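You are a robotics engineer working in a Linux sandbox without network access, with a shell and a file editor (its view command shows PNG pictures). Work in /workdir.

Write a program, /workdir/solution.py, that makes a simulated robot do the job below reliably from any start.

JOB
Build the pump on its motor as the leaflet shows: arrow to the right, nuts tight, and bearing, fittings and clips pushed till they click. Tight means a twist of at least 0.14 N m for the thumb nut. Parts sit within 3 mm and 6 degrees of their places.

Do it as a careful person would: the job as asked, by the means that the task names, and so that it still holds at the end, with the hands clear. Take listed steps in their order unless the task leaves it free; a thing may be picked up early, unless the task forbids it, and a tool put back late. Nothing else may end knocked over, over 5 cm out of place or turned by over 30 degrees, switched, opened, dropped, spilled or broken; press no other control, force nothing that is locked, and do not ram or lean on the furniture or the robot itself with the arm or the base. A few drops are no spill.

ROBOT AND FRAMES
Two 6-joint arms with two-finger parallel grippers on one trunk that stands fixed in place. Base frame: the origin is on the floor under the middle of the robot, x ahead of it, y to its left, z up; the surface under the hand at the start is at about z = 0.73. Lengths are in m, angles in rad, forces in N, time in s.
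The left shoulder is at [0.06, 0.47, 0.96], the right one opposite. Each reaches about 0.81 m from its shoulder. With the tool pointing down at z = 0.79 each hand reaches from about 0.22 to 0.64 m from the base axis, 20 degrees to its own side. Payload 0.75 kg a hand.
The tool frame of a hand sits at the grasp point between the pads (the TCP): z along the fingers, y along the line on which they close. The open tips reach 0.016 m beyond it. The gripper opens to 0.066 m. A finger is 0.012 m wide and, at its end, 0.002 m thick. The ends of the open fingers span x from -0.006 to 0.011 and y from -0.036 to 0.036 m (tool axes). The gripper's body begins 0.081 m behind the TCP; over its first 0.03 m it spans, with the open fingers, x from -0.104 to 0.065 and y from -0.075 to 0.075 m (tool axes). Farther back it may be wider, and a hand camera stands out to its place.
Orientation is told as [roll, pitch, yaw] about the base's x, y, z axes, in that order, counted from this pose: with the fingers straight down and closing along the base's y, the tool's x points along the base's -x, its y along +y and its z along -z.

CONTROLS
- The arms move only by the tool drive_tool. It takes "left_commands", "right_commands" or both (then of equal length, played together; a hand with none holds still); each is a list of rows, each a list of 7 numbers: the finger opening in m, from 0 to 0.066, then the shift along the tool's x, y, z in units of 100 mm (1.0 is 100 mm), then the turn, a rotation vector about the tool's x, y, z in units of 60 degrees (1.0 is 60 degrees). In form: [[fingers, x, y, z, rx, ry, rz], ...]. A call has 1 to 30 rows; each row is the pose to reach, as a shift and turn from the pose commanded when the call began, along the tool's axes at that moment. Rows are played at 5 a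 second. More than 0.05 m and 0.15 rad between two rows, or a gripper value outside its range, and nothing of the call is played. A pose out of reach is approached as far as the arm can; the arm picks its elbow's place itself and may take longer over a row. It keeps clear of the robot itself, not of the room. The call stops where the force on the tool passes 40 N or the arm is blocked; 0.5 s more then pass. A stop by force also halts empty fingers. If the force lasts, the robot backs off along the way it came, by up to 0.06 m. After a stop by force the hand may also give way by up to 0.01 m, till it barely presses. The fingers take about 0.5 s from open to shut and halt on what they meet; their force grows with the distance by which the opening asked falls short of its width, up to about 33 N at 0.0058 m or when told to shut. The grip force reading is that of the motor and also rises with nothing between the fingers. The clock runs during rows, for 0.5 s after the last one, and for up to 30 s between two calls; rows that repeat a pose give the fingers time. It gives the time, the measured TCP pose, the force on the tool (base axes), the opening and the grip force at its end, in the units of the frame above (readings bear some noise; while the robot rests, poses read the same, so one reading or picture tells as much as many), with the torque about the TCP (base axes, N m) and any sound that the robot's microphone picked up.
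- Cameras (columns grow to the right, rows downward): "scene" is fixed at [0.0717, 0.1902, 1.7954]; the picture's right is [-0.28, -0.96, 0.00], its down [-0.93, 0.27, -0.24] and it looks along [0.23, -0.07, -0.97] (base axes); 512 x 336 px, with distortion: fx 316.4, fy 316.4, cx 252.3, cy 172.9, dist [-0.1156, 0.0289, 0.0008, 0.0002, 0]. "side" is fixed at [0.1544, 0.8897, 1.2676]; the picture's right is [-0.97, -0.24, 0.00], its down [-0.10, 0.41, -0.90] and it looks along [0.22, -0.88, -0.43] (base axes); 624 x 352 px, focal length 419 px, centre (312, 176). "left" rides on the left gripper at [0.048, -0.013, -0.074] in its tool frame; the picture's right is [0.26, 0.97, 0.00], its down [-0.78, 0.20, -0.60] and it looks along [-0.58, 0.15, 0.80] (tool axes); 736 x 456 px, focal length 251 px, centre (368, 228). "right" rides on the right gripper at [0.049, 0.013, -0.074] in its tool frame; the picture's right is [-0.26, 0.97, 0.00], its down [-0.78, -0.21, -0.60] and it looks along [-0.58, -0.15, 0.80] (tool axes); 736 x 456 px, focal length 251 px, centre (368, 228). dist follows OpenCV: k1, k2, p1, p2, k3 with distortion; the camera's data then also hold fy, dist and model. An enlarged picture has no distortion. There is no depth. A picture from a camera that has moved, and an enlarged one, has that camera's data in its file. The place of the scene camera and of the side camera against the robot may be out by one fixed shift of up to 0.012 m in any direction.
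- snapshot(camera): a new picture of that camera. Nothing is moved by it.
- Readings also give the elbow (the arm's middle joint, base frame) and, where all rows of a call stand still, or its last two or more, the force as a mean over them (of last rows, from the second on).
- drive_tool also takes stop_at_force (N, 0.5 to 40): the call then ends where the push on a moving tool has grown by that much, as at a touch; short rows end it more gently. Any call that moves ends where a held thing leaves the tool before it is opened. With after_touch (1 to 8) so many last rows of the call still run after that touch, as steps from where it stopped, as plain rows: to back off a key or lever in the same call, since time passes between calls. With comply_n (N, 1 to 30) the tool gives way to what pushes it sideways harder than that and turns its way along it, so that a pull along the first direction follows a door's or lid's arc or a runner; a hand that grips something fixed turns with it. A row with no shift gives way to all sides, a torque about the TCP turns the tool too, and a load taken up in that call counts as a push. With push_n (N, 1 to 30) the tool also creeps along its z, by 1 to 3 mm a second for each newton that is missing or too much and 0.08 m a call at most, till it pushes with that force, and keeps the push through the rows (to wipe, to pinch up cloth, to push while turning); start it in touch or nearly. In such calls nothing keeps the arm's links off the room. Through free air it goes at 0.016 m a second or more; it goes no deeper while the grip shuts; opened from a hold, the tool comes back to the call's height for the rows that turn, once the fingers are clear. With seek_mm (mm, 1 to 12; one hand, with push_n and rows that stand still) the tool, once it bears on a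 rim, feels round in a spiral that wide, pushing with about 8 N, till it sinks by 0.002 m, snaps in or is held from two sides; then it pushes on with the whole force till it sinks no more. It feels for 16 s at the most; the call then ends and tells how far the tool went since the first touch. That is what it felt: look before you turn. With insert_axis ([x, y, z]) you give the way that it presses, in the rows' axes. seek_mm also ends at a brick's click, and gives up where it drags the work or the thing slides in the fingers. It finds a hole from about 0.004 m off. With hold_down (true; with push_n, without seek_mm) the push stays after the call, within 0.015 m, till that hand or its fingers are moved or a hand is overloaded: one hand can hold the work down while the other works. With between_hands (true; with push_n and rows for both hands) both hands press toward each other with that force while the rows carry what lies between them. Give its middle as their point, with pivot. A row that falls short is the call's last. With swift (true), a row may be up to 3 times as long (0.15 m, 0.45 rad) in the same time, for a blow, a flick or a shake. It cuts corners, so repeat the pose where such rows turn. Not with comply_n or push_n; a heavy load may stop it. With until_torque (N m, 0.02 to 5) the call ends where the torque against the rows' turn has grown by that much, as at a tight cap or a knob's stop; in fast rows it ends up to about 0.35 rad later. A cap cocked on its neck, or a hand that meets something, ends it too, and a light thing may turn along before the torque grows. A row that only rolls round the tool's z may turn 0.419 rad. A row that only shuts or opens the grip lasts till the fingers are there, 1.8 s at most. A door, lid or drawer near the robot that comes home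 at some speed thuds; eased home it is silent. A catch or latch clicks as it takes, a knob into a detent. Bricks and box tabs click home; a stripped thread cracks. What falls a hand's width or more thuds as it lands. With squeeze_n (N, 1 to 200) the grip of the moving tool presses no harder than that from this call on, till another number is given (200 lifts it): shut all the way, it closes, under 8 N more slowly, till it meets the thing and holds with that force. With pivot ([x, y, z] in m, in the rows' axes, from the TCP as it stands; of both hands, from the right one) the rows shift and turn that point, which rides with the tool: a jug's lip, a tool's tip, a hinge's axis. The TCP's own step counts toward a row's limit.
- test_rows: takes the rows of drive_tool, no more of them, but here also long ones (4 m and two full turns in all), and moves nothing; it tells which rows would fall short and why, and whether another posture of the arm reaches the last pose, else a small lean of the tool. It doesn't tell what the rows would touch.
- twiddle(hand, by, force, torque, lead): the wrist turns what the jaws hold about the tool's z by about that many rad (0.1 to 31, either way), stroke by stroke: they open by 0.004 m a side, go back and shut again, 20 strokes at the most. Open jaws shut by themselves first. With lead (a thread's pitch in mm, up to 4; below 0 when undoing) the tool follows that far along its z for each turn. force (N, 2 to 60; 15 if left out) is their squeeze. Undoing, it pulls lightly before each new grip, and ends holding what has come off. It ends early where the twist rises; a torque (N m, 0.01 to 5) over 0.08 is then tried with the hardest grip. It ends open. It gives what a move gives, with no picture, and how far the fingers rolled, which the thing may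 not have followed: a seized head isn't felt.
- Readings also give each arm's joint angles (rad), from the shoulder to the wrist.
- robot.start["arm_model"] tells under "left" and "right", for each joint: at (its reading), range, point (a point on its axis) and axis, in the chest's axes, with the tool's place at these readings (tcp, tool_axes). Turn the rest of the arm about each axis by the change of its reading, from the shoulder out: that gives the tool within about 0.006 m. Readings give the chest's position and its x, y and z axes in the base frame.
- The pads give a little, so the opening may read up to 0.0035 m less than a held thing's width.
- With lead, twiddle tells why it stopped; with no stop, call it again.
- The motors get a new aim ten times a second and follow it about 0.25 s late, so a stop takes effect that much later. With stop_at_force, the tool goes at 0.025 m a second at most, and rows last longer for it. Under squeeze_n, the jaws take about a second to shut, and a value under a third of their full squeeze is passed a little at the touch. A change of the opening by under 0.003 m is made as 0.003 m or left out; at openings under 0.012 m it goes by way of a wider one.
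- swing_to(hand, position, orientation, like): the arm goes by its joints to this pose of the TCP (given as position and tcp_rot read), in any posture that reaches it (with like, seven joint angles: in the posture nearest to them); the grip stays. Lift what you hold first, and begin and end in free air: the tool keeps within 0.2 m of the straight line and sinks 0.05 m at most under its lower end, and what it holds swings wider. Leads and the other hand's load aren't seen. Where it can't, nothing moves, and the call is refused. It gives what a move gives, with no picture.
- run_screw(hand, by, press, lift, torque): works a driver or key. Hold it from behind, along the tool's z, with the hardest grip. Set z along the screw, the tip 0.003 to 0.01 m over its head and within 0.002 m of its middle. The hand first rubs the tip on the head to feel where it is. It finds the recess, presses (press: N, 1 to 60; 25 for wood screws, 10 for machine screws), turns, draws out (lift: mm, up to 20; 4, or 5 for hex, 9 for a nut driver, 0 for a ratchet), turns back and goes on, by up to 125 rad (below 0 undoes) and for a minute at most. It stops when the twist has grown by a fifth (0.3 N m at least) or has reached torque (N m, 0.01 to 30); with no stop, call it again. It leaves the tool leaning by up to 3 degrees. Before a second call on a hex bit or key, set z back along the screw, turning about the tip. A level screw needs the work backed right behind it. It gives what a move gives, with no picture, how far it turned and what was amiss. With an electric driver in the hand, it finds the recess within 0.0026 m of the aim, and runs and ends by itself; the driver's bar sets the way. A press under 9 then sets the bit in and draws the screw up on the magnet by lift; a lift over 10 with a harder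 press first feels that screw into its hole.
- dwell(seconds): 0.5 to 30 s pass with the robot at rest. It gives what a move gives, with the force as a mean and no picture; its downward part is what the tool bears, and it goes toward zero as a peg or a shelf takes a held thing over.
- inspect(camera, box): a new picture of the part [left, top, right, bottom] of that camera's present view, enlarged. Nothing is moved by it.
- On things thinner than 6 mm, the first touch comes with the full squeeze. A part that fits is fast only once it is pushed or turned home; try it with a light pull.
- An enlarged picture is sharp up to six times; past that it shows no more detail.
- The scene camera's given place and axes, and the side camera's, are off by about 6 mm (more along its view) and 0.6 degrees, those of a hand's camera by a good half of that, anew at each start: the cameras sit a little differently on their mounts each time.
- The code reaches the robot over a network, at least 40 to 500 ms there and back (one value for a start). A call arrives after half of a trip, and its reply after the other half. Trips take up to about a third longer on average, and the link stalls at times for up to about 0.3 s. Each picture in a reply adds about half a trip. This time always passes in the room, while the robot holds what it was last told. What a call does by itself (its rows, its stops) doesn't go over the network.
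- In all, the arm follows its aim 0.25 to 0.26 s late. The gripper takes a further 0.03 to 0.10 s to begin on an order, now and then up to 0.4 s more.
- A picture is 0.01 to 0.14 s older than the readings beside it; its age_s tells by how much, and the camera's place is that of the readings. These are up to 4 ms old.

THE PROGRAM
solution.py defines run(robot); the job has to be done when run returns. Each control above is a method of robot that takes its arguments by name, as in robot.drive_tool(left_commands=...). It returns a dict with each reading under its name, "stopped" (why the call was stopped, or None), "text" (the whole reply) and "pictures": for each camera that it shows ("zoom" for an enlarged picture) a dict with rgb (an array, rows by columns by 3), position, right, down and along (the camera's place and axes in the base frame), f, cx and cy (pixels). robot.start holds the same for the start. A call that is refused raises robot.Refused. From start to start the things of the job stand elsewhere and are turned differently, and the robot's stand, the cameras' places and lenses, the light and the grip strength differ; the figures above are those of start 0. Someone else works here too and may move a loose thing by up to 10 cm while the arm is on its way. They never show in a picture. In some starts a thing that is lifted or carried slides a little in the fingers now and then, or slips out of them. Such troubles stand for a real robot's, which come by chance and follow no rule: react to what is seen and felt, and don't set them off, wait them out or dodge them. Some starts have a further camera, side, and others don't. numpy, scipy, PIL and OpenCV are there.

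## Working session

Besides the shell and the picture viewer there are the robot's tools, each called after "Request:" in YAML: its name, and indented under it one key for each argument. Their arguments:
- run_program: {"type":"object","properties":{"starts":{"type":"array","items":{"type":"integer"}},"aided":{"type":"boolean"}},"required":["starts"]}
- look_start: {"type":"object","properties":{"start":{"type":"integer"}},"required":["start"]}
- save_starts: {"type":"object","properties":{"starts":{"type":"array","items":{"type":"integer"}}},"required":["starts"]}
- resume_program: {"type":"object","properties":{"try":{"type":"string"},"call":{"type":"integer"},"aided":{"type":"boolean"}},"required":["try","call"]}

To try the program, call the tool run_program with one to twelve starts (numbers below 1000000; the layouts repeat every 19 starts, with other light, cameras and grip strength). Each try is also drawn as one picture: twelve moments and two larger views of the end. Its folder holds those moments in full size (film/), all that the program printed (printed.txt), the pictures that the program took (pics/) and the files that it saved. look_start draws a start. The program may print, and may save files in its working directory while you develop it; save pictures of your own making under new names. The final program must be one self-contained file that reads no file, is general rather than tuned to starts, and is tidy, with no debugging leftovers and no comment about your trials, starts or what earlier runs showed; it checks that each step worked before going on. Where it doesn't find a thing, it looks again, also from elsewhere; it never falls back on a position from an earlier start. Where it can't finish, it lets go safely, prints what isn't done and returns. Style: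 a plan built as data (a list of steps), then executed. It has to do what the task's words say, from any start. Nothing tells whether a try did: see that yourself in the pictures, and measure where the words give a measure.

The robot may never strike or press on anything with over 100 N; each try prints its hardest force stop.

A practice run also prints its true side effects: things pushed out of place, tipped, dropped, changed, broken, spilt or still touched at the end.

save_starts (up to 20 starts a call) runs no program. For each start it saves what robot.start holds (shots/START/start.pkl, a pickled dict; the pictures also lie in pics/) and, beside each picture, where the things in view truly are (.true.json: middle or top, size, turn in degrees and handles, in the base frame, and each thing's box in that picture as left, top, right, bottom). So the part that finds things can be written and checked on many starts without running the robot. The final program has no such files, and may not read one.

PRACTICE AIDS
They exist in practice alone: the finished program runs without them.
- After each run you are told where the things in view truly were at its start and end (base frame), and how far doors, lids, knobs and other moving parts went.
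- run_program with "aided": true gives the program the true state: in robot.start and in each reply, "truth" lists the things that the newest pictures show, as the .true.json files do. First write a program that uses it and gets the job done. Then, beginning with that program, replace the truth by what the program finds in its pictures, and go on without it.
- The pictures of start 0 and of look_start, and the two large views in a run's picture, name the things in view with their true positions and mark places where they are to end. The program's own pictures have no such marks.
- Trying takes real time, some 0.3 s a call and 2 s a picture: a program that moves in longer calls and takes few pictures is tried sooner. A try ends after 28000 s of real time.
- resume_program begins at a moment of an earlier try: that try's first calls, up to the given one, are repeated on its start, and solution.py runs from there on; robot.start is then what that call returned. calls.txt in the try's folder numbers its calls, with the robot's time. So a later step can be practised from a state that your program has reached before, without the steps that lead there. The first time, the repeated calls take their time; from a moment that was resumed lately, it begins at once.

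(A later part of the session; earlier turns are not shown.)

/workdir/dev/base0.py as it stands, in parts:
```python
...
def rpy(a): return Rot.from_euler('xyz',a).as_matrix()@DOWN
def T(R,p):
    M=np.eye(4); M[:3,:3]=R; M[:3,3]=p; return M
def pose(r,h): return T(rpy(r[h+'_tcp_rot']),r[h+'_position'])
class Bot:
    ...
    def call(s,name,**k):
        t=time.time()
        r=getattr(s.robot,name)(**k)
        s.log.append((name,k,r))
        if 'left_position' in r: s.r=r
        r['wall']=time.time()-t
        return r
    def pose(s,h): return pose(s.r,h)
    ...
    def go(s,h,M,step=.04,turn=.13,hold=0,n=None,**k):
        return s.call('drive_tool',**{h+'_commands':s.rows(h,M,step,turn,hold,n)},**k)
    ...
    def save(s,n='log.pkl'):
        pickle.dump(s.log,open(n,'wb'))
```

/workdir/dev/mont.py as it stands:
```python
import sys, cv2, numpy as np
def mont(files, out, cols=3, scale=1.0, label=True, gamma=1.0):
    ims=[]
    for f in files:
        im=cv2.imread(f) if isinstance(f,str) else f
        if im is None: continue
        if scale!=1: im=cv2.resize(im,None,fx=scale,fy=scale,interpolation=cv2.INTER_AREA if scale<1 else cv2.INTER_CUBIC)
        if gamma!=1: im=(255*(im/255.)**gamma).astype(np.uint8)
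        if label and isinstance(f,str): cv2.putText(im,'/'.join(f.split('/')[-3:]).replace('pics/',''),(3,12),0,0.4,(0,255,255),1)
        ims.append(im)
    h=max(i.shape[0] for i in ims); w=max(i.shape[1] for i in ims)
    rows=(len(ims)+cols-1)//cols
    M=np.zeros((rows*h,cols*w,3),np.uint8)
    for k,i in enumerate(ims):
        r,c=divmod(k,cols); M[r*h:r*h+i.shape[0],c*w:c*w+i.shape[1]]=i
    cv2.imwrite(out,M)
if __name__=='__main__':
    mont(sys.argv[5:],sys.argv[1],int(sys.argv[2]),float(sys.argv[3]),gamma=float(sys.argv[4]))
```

Request:
run_program:
  starts: [0]

```text
start 0: the program ran to its end; ended at 16 s after 19 calls; force stops 0; side effects: none; picture: runs/003_start0/film.png
truly, at the start (base frame, m): bearing housing middle [0.259, 0.318, 0.741], turned -129.0 degrees; pump diaphragm middle [0.614, 0.382, 0.735], turned 68.0 degrees; valve plate middle [0.376, 0.145, 0.736], turned -18.0 degrees; valve cartridge middle [0.248, 0.166, 0.739], turned -177.0 degrees; valve cartridge middle [0.295, 0.192, 0.739], turned 119.0 degrees; valve cartridge middle [0.541, 0.153, 0.739], turned 93.0 degrees; valve cartridge middle [0.386, -0.007, 0.736], turned -105.0 degrees; pump cover middle [0.27, -0.081, 0.745], turned -123.0 degrees; drive bearing middle [0.349, -0.015, 0.737], turned 174.0 degrees; thumb nut middle [0.363, -0.102, 0.737], turned 104.0 degrees; thumb nut middle [0.344, -0.186, 0.737], turned 27.0 degrees; thumb nut middle [0.477, -0.168, 0.737], turned -171.0 degrees; thumb nut middle [0.41, -0.11, 0.737], turned 145.0 degrees; port fitting middle [0.505, 0.257, 0.742], turned 76.0 degrees; port clip middle [0.561, -0.21, 0.737], turned 168.0 degrees; port fitting middle [0.311, -0.244, 0.742], turned 54.0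 degrees
truly, at the end (base frame, m): bearing housing middle [0.259, 0.318, 0.741], turned -129.0 degrees; pump diaphragm middle [0.614, 0.382, 0.735], turned 68.0 degrees; valve plate middle [0.376, 0.145, 0.736], turned -18.0 degrees; valve cartridge middle [0.248, 0.166, 0.739], turned -177.0 degrees; valve cartridge middle [0.295, 0.192, 0.739], turned 119.0 degrees; valve cartridge middle [0.541, 0.153, 0.739], turned 93.0 degrees; valve cartridge middle [0.386, -0.007, 0.736], turned -105.0 degrees; pump cover middle [0.27, -0.081, 0.745], turned -123.0 degrees; drive bearing middle [0.349, -0.015, 0.737], turned 174.0 degrees; thumb nut middle [0.363, -0.102, 0.737], turned 104.0 degrees; thumb nut middle [0.344, -0.186, 0.737], turned 27.0 degrees; thumb nut middle [0.477, -0.168, 0.737], turned -171.0 degrees; thumb nut middle [0.41, -0.11, 0.737], turned 145.0 degrees; port fitting middle [0.505, 0.257, 0.742], turned 76.0 degrees; port clip middle [0.561, -0.21, 0.737], turned 168.0 degrees; port fitting middle [0.311, -0.244, 0.742], turned 54.0 degrees
8, 1.266]
right joints allow a turn about the tool's z of: [2.443, -3.665]
chest position: [-0.0, -0.0002, 0.9601]
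chest axes: [[1.0, 0.0, 0.0], [0.0, 1.0, 0.0], [0.0, 0.0, 1.0]] 1.0789031982421875 dict_keys([])
clock: 6.2
left_position: [0.4773, 0.2064, 0.9796]
left_tcp_rot: [0.009, -0.389, -0.002]
left_wrist_force: [-1.6, 1.4, 0.0]
left_torque: [0.04, 0.0, -0.02]
left_opening: 0.0661
left_finger_force: 0.0
left_joint angles: [0.66, 0.279, 0.0, 1.518, -0.279, 1.052, 0.763]
left_elbow: [0.171, 0.3839, 1.232]
right_position: [0.2999, -0.2985, 1.0003]
right_tcp_rot: [0.002, 0.002, 0.0]
right_wrist_force: [0.2, 1.2, 0.3]
right_torque: [-0.07, 0.04, -0.02]
right_opening: 0.0661
right_finger_force: 0.1
right_joint angles: [0.62, -0.188, 0.0, 1.981, 0.002, 1.351, 0.618]
right_elbow: [0.0619, -0.4691, 1.266]
left joints allow a turn about the tool's z of: [3.84, -2.269]
chest position: [-0.0, -0.0002, 0.9601]
chest axes: [[1.0, 0.0, 0.0], [0.0, 1.0, 0.0], [0.0, 0.0, 1.0]] 1.0645411014556885 dict_keys([])
taken 0.8112730979919434 dict_keys(['left'])
taken 0.5702779293060303 dict_keys(['scene'])
5.44 times; it has an f, cx and cy of its own 0.5208559036254883 dict_keys(['zoom']) {'position': array([0.0717, 0.1902, 1.7954]), 'right': array([-0.2766, -0.961 ,  0.    ]), 'down': array([-0.933 ,  0.2686, -0.2394]), 'along': array([ 0.23  , -0.0662, -0.9709]), 'f': 1721.8, 'cx': 103.0, 'cy': 457.5, 'age_s': 0.062} (333, 512, 3) dict_keys(['stopped', 'text', '5.44 times; it has an f, cx and cy of its own', 'pictures', 'wall'])
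left hand would fall short: row 1 (row 1: the arm is stretched; short by 0.114 m and 0.0 rad; no clear posture reaches the last pose from here) 0.31830286979675293
clock: 15.8
left_position: [0.4794, 0.2049, 0.9805]
left_tcp_rot: [0.007, -0.398, -0.002]
left_wrist_force: [-0.9, 0.9, 0.5]
left_mean force: [-1.41, 1.22, -0.04]
left_torque: [0.04, 0.03, -0.05]
left_opening: 0.0661
left_finger_force: 0.0
left_joint angles: [0.661, 0.283, 0.0, 1.511, -0.283, 1.049, 0.764]
left_elbow: [0.171, 0.3832, 1.2309]
right_position: [0.2993, -0.2991, 1.0]
right_tcp_rot: [0.002, 0.002, 0.0]
right_wrist_force: [0.4, 1.0, -0.7]
right_mean force: [0.82, 0.92, 0.16]
right_torque: [0.0, 0.03, -0.03]
right_opening: 0.0661
right_finger_force: 0.0
right_joint angles: [0.618, -0.19, 0.0, 1.983, 0.003, 1.351, 0.618]
right_elbow: [0.061, -0.4691, 1.266]
chest position: [-0.0, -0.0002, 0.9601]
chest axes: [[1.0, 0.0, 0.0], [0.0, 1.0, 0.0], [0.0, 0.0, 1.0]] 0.9043362140655518
```

```bash
cd /workdir; head -3 runs/003_start0/printed.txt; ls runs/003_start0 runs/003_start0/pics | tr '\n' ' '; cat runs/003_start0/calls.txt | head -8; python3 dev/mont.py dev/m.png 3 1.2 0.85 runs/003_start0/pics/*zoom.png
```

```text
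/workdir/runs/003_start0 2
clock: 2.2
left_position: [0.3002, 0.3475, 0.9998]
runs/003_start0: calls.txt film film.png log.pkl pics printed.txt solution.py  runs/003_start0/pics: 000_left.json 000_left.png 000_right.json 000_right.png 000_scene.json 000_scene.png 000_side.json 000_side.png 005_left.json 005_left.png 006_scene.json 006_scene.png 007_zoom.json 007_zoom.png 008_zoom.json 008_zoom.png 009_zoom.json 009_zoom.png 010_zoom.json 010_zoom.png 011_zoom.json 011_zoom.png 012_zoom.json 012_zoom.png 013_zoom.json 013_zoom.png 014_zoom.json 014_zoom.png 015_zoom.json 015_zoom.png 016_zoom.json 016_zoom.png 018_zoom.json 018_zoom.png 019_zoom.json 019_zoom.png 1 2.2 s drive_tool
2 4.2 s drive_tool
3 6.2 s drive_tool
4 6.6 s snapshot
5 7.1 s snapshot
6 7.6 s inspect
7 8.1 s inspect
8 8.7 s inspect
```

View /workdir/dev/m.png

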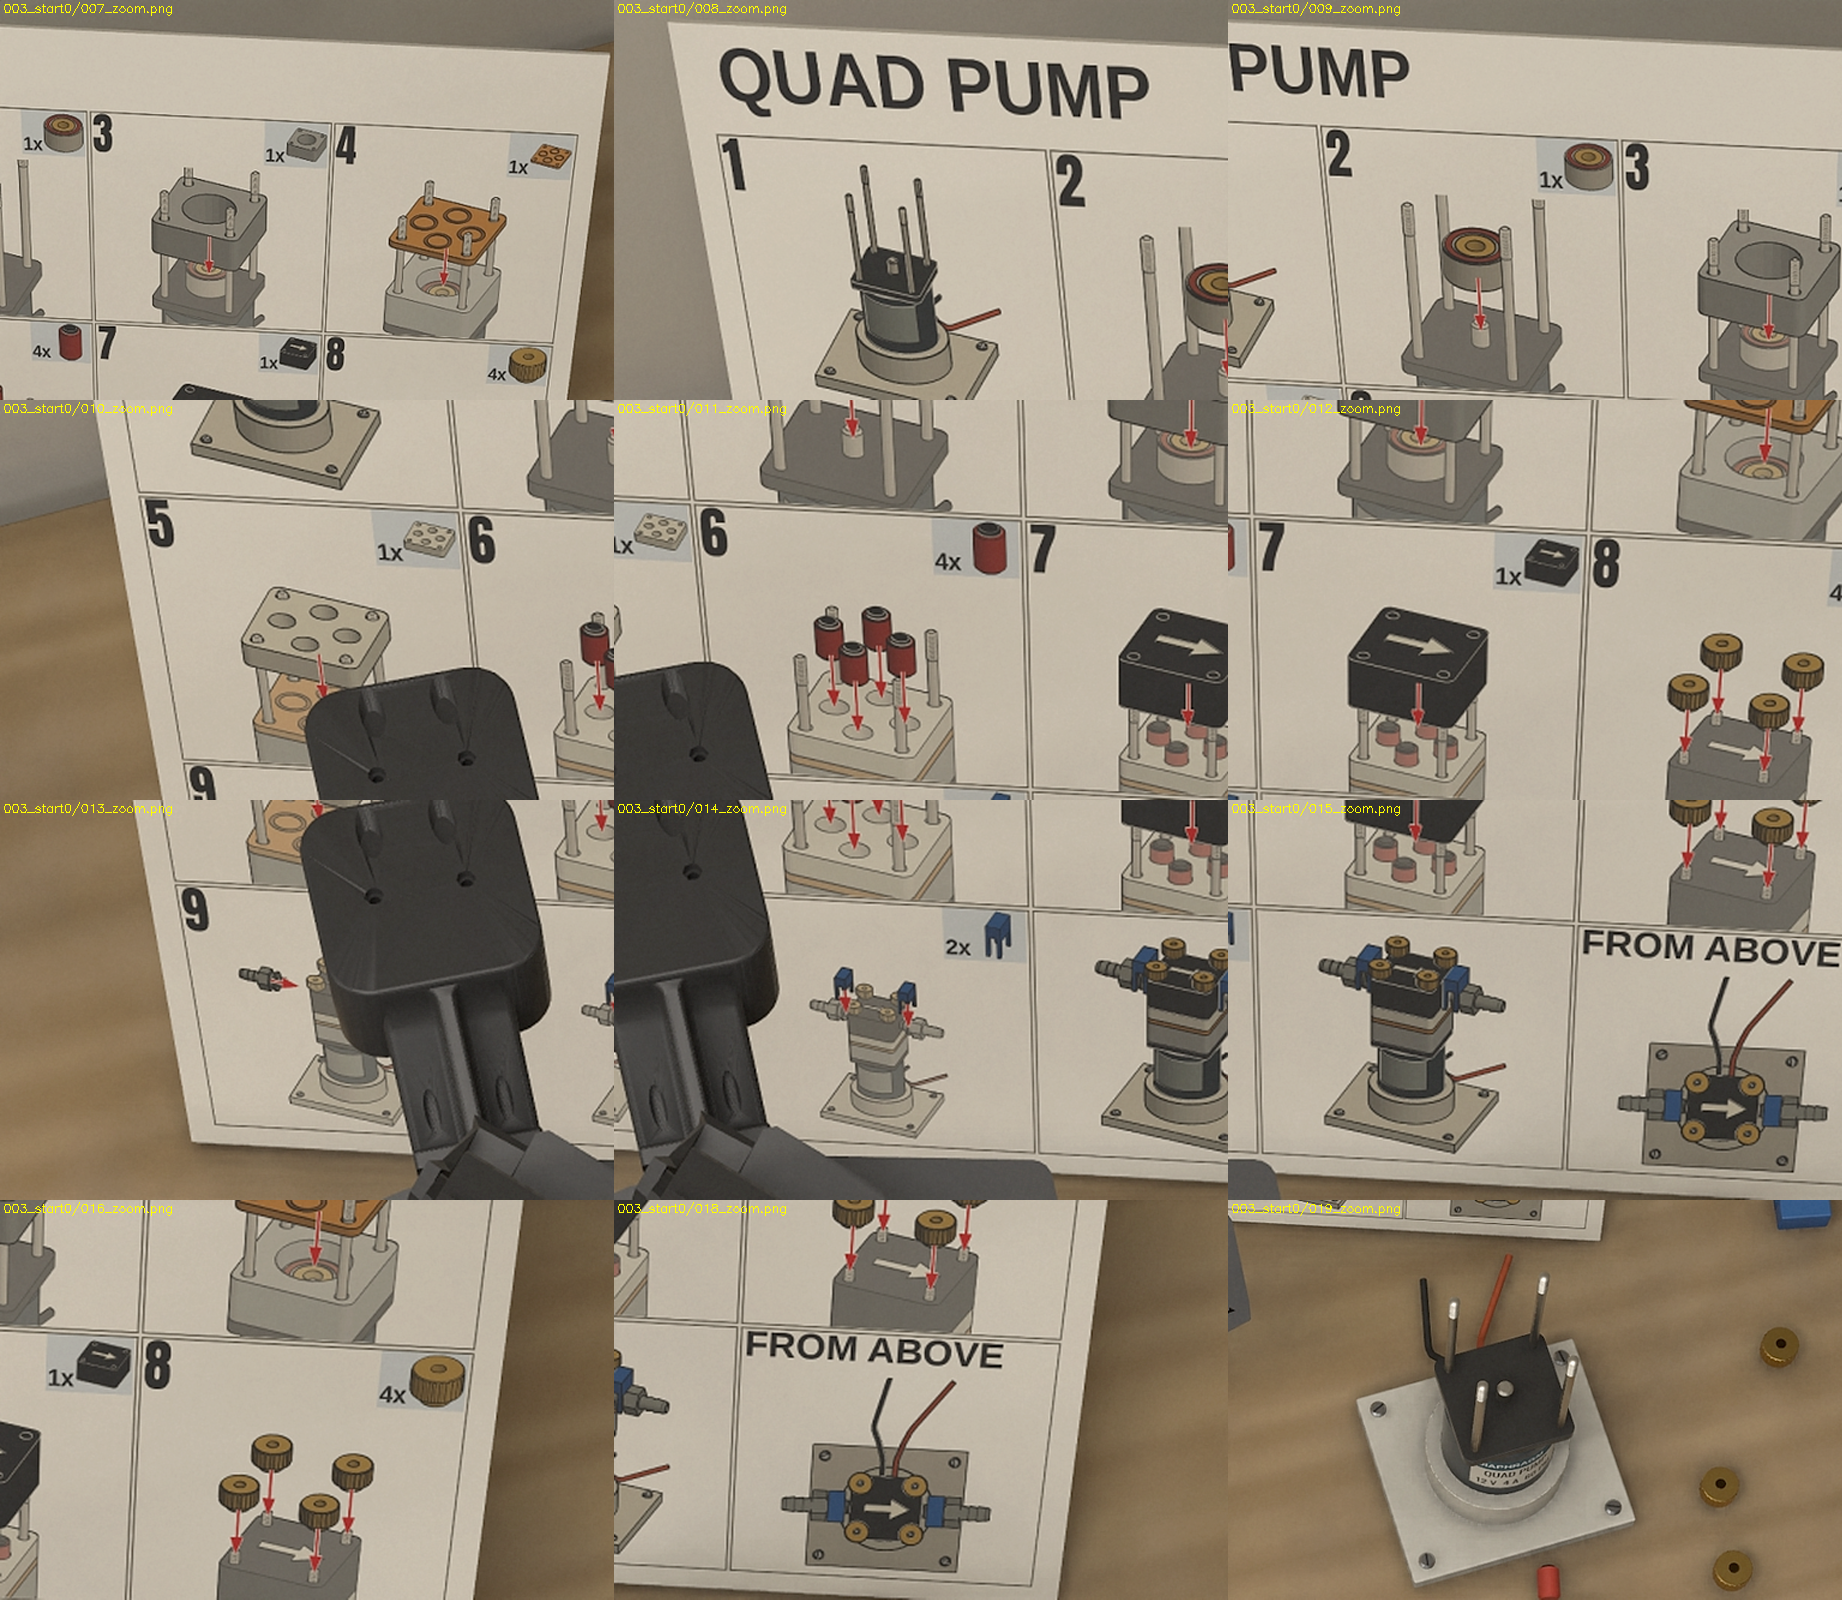

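```bash
cd /workdir; cat > solution.py <<'E'
import sys,os
sys.path.insert(0,'/workdir/dev')
from base0 import *
def run(robot):
    b=Bot(robot)
    def visit(h,x,y,yaw,z=0.785,zoom=3.0,pitch=0):
        p=b.pose(h); p[2,3]=max(p[2,3],0.84); b.go(h,p)
        b.go(h,T(rpy([0,pitch,yaw]),[x,y,0.84]))
        b.go(h,T(rpy([0,pitch,yaw]),[x,y,z]))
        r=b.call('snapshot',camera=h)
        c=r['pictures'][h]; d=np.array([x,y,0.74])-c['position']
        u=c['cx']+c['f']*(d@c['right'])/(d@c['along']); v=c['cy']+c['f']*(d@c['down'])/(d@c['along'])
        w,hh=368/zoom,228/zoom
        b.call('inspect',camera=h,box=[int(u-w),int(v-hh),int(u+w),int(v+hh)])
    b.go('left',T(rpy([0,0,0]),[0.32,0.30,1.0]))
    b.go('right',T(rpy([0,0,0]),[0.32,-0.25,1.0]))
    visit('left',0.614,0.382,0,zoom=2.5)
    visit('left',0.505,0.257,0,zoom=3)
    visit('left',0.505,0.257,-1.3,zoom=3)
    visit('left',0.376,0.145,-0.3,zoom=2.5)
    visit('left',0.295,0.192,-1.5,zoom=6)
    visit('left',0.259,0.318,-1.5,zoom=2.5)
    b.go('left',T(rpy([0,0,0]),[0.32,0.30,1.0]))
    visit('right',0.311,-0.244,1.0,zoom=3)
    visit('right',0.344,-0.186,1.0,zoom=6)
    visit('right',0.27,-0.081,1.5,z=0.8,zoom=2.5)
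    visit('right',0.349,-0.015,1.5,zoom=5)
    visit('right',0.561,-0.21,0,zoom=4)
    visit('right',0.561,-0.21,1.3,zoom=4)
    b.save()
E
```

```text
(no output)
```

Request:
run_program:
  starts: [0]

```text
start 0: the program ran to its end; ended at 78 s after 63 calls; force stops 0; side effects: none; picture: runs/004_start0/film.png
truly, at the start (base frame, m): bearing housing middle [0.259, 0.318, 0.741], turned -129.0 degrees; pump diaphragm middle [0.614, 0.382, 0.735], turned 68.0 degrees; valve plate middle [0.376, 0.145, 0.736], turned -18.0 degrees; valve cartridge middle [0.248, 0.166, 0.739], turned -177.0 degrees; valve cartridge middle [0.295, 0.192, 0.739], turned 119.0 degrees; valve cartridge middle [0.541, 0.153, 0.739], turned 93.0 degrees; valve cartridge middle [0.386, -0.007, 0.736], turned -105.0 degrees; pump cover middle [0.27, -0.081, 0.745], turned -123.0 degrees; drive bearing middle [0.349, -0.015, 0.737], turned 174.0 degrees; thumb nut middle [0.363, -0.102, 0.737], turned 104.0 degrees; thumb nut middle [0.344, -0.186, 0.737], turned 27.0 degrees; thumb nut middle [0.477, -0.168, 0.737], turned -171.0 degrees; thumb nut middle [0.41, -0.11, 0.737], turned 145.0 degrees; port fitting middle [0.505, 0.257, 0.742], turned 76.0 degrees; port clip middle [0.561, -0.21, 0.737], turned 168.0 degrees; port fitting middle [0.311, -0.244, 0.742], turned 54.0 degrees
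truly, at the end (base frame, m): bearing housing middle [0.259, 0.318, 0.741], turned -129.0 degrees; pump diaphragm middle [0.614, 0.382, 0.735], turned 68.0 degrees; valve plate middle [0.376, 0.145, 0.736], turned -18.0 degrees; valve cartridge middle [0.248, 0.166, 0.739], turned -177.0 degrees; valve cartridge middle [0.295, 0.192, 0.739], turned 119.0 degrees; valve cartridge middle [0.541, 0.153, 0.739], turned 93.0 degrees; valve cartridge middle [0.386, -0.007, 0.736], turned -105.0 degrees; pump cover middle [0.27, -0.081, 0.745], turned -123.0 degrees; drive bearing middle [0.349, -0.015, 0.737], turned 174.0 degrees; thumb nut middle [0.363, -0.102, 0.737], turned 104.0 degrees; thumb nut middle [0.344, -0.186, 0.737], turned 27.0 degrees; thumb nut middle [0.477, -0.168, 0.737], turned -171.0 degrees; thumb nut middle [0.41, -0.11, 0.737], turned 145.0 degrees; port fitting middle [0.505, 0.257, 0.742], turned 76.0 degrees; port clip middle [0.561, -0.21, 0.737], turned 168.0 degrees; port fitting middle [0.311, -0.244, 0.742], turned 54.0 degrees
```

```bash
cd /workdir; d=$(ls -d runs/* | tail -1); python3 dev/mont.py dev/m.png 3 0.85 0.7 $d/pics/*zoom.png; python3 dev/mont.py dev/m2.png 3 0.7 0.7 $(ls $d/pics/*left.png $d/pics/*right.png | sort | tail -12 | head -6)
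```

```text
(no output)
```

View /workdir/dev/m.png

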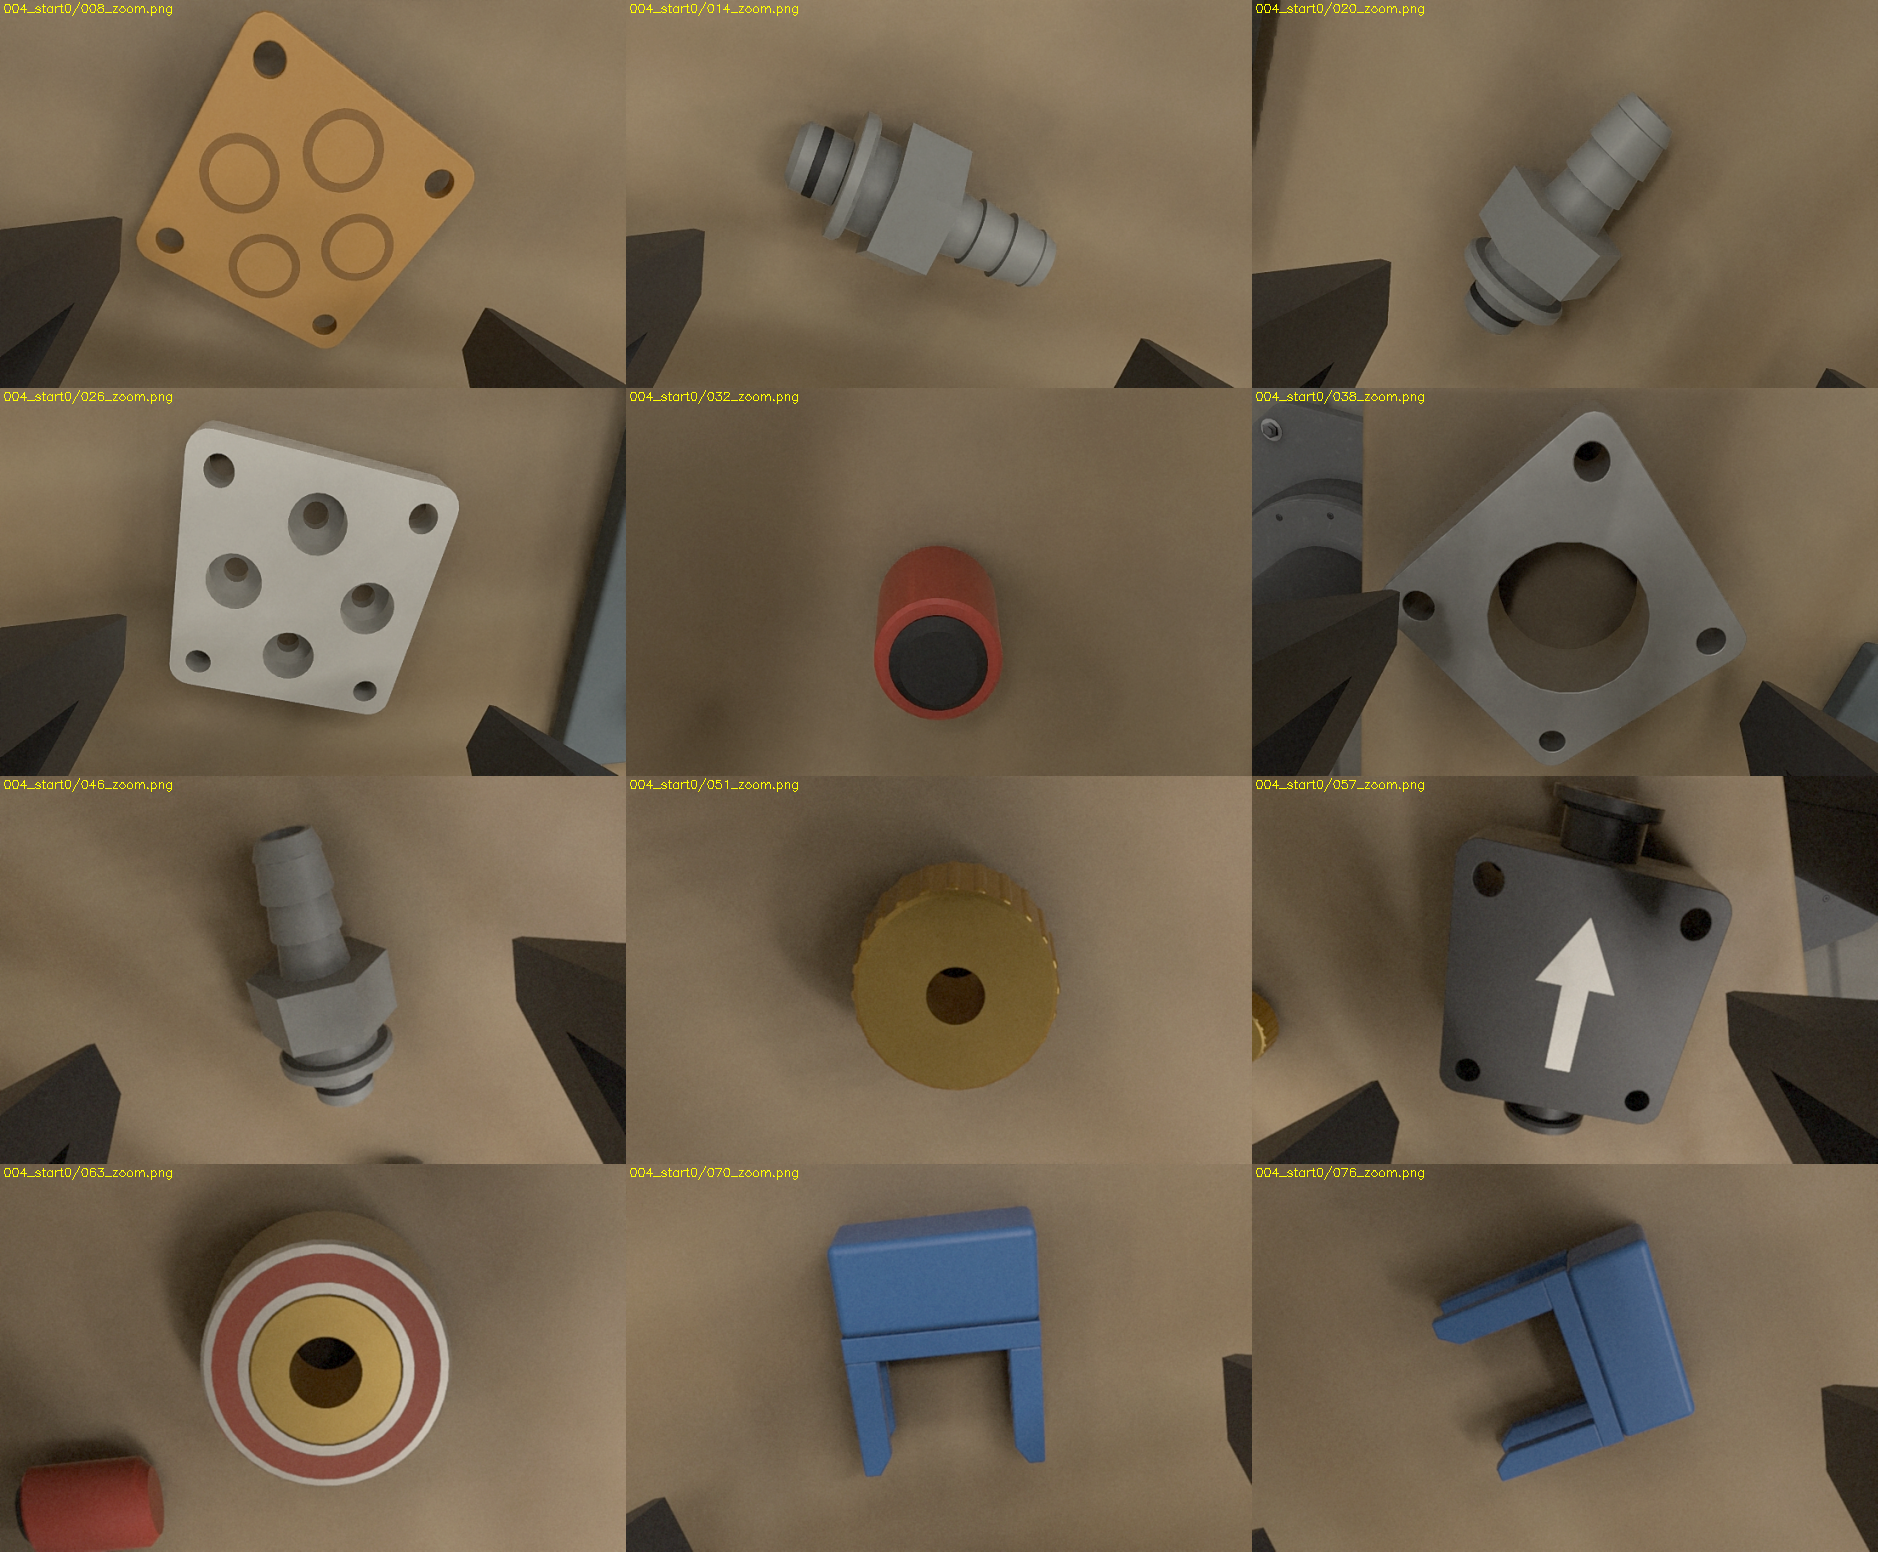

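View /workdir/dev/m2.png

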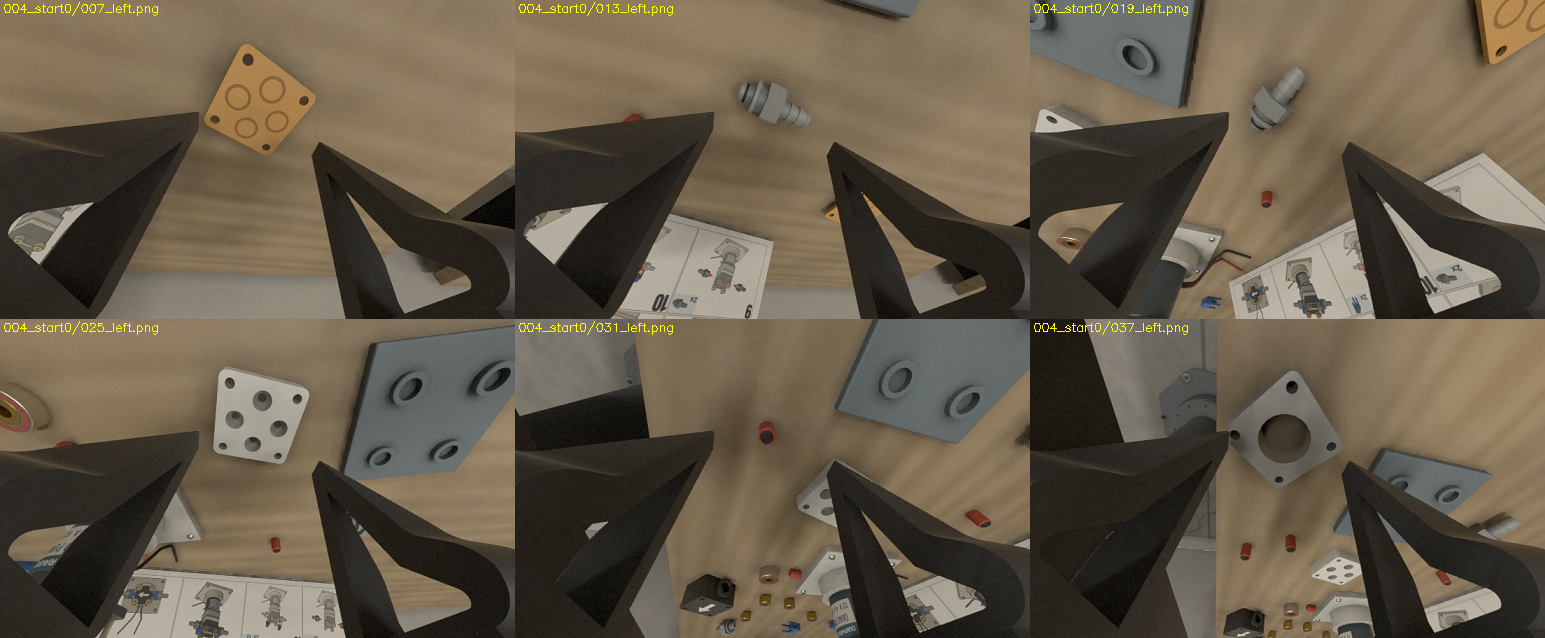

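```bash
cd /workdir; cat >> dev/base0.py <<'E'
CAMS={}
def campose(c): return T(np.array([c['right'],c['down'],c['along']]).T,c['position'])
def hand_eye(start,h): return np.linalg.inv(pose(start,h))@campose(start['pictures'][h])
def proj(c,p):
    d=np.asarray(p)-c['position']; z=d@c['along']
    return np.array([c['cx']+c['f']*(d@c['right'])/z, c['cy']+c['f']*(d@c['down'])/z])
def zoom_at(b,h,p,zoom):
    if h in('left','right'):
        C=b.pose(h)@hand_eye(b.robot.start,h); c=dict(position=C[:3,3],right=C[:3,0],down=C[:3,1],along=C[:3,2],f=250.6,cx=368,cy=228); W,H=736,456
    else:
        c=b.robot.start['pictures'][h]; H,W=c['rgb'].shape[:2]
    u,v=proj(c,p); w,hh=W/2/zoom,H/2/zoom
    u=np.clip(u,w,W-w); v=np.clip(v,hh,H-hh)
    return b.call('inspect',camera=h,box=[int(u-w),int(v-hh),int(u+w),int(v+hh)])
E
cat > solution.py <<'E'
import sys,os
sys.path.insert(0,'/workdir/dev')
from base0 import *
def run(robot):
    b=Bot(robot)
    b.go('right',T(rpy([0,0,0]),[0.32,-0.25,1.0]))
    m=np.array([0.47,0.0,0.82])
    def view(h,yaw,pitch,dist,tgt,zooms,dz=0):
        R=rpy([0,pitch,yaw]); E=hand_eye(robot.start,h)
        C=R@E[:3,:3]; ray=C@np.array([0,-0.3,1.]); ray/=np.linalg.norm(ray)
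        b.go(h,T(R,tgt-ray*dist-R@E[:3,3]))
        for z,p in zooms: zoom_at(b,h,p,z)
    view('left',-0.9,-0.5,0.22,m,[(2,m),(4.5,m+[0,0,0.04])])
    view('left',-0.9,-1.0,0.22,m,[(2,m),(4.5,m+[0,0,0.04])])
    view('left',-1.5,-0.2,0.22,m,[(2,m),(4.5,m+[0,0,0.04])])
    b.go('left',T(rpy([0,0,-0.8]),[0.32,0.30,1.0]))
    view('right',0.9,-0.5,0.22,m,[(2,m),(4.5,m+[0,0,0.04])])
    view('right',0.5,-0.1,0.22,m,[(2,m),(4.5,m+[0,0,0.04])])
    b.go('right',T(rpy([0,0,0.8]),[0.32,-0.30,1.0]))
    zoom_at(b,'side',m,4); zoom_at(b,'scene',m,6); zoom_at(b,'side',[.614,.382,.735],6); zoom_at(b,'side',[.27,-.081,.745],6)
    b.save()
E
```

```text
(no output)
```

Request:
run_program:
  starts: [0]

```text
start 0: the program ran to its end; ended at 25 s after 22 calls; force stops 0; side effects: none; picture: runs/005_start0/film.png
truly, at the start (base frame, m): bearing housing middle [0.259, 0.318, 0.741], turned -129.0 degrees; pump diaphragm middle [0.614, 0.382, 0.735], turned 68.0 degrees; valve plate middle [0.376, 0.145, 0.736], turned -18.0 degrees; valve cartridge middle [0.248, 0.166, 0.739], turned -177.0 degrees; valve cartridge middle [0.295, 0.192, 0.739], turned 119.0 degrees; valve cartridge middle [0.541, 0.153, 0.739], turned 93.0 degrees; valve cartridge middle [0.386, -0.007, 0.736], turned -105.0 degrees; pump cover middle [0.27, -0.081, 0.745], turned -123.0 degrees; drive bearing middle [0.349, -0.015, 0.737], turned 174.0 degrees; thumb nut middle [0.363, -0.102, 0.737], turned 104.0 degrees; thumb nut middle [0.344, -0.186, 0.737], turned 27.0 degrees; thumb nut middle [0.477, -0.168, 0.737], turned -171.0 degrees; thumb nut middle [0.41, -0.11, 0.737], turned 145.0 degrees; port fitting middle [0.505, 0.257, 0.742], turned 76.0 degrees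; port clip middle [0.561, -0.21, 0.737], turned 168.0 degrees; port fitting middle [0.311, -0.244, 0.742], turned 54.0 degrees
truly, at the end (base frame, m): bearing housing middle [0.259, 0.318, 0.741], turned -129.0 degrees; pump diaphragm middle [0.614, 0.382, 0.735], turned 68.0 degrees; valve plate middle [0.376, 0.145, 0.736], turned -18.0 degrees; valve cartridge middle [0.248, 0.166, 0.739], turned -177.0 degrees; valve cartridge middle [0.295, 0.192, 0.739], turned 119.0 degrees; valve cartridge middle [0.541, 0.153, 0.739], turned 93.0 degrees; valve cartridge middle [0.386, -0.007, 0.736], turned -105.0 degrees; pump cover middle [0.27, -0.081, 0.745], turned -123.0 degrees; drive bearing middle [0.349, -0.015, 0.737], turned 174.0 degrees; thumb nut middle [0.363, -0.102, 0.737], turned 104.0 degrees; thumb nut middle [0.344, -0.186, 0.737], turned 27.0 degrees; thumb nut middle [0.477, -0.168, 0.737], turned -171.0 degrees; thumb nut middle [0.41, -0.11, 0.737], turned 145.0 degrees; port fitting middle [0.505, 0.257, 0.742], turned 76.0 degrees; port clip middle [0.561, -0.21, 0.737], turned 168.0 degrees; port fitting middle [0.311, -0.244, 0.742], turned 54.0 degrees
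```

```bash
cd /workdir; d=$(ls -d runs/* | tail -1); python3 dev/mont.py dev/m.png 3 0.8 0.7 $d/pics/*zoom.png
```

```text
(no output)
```

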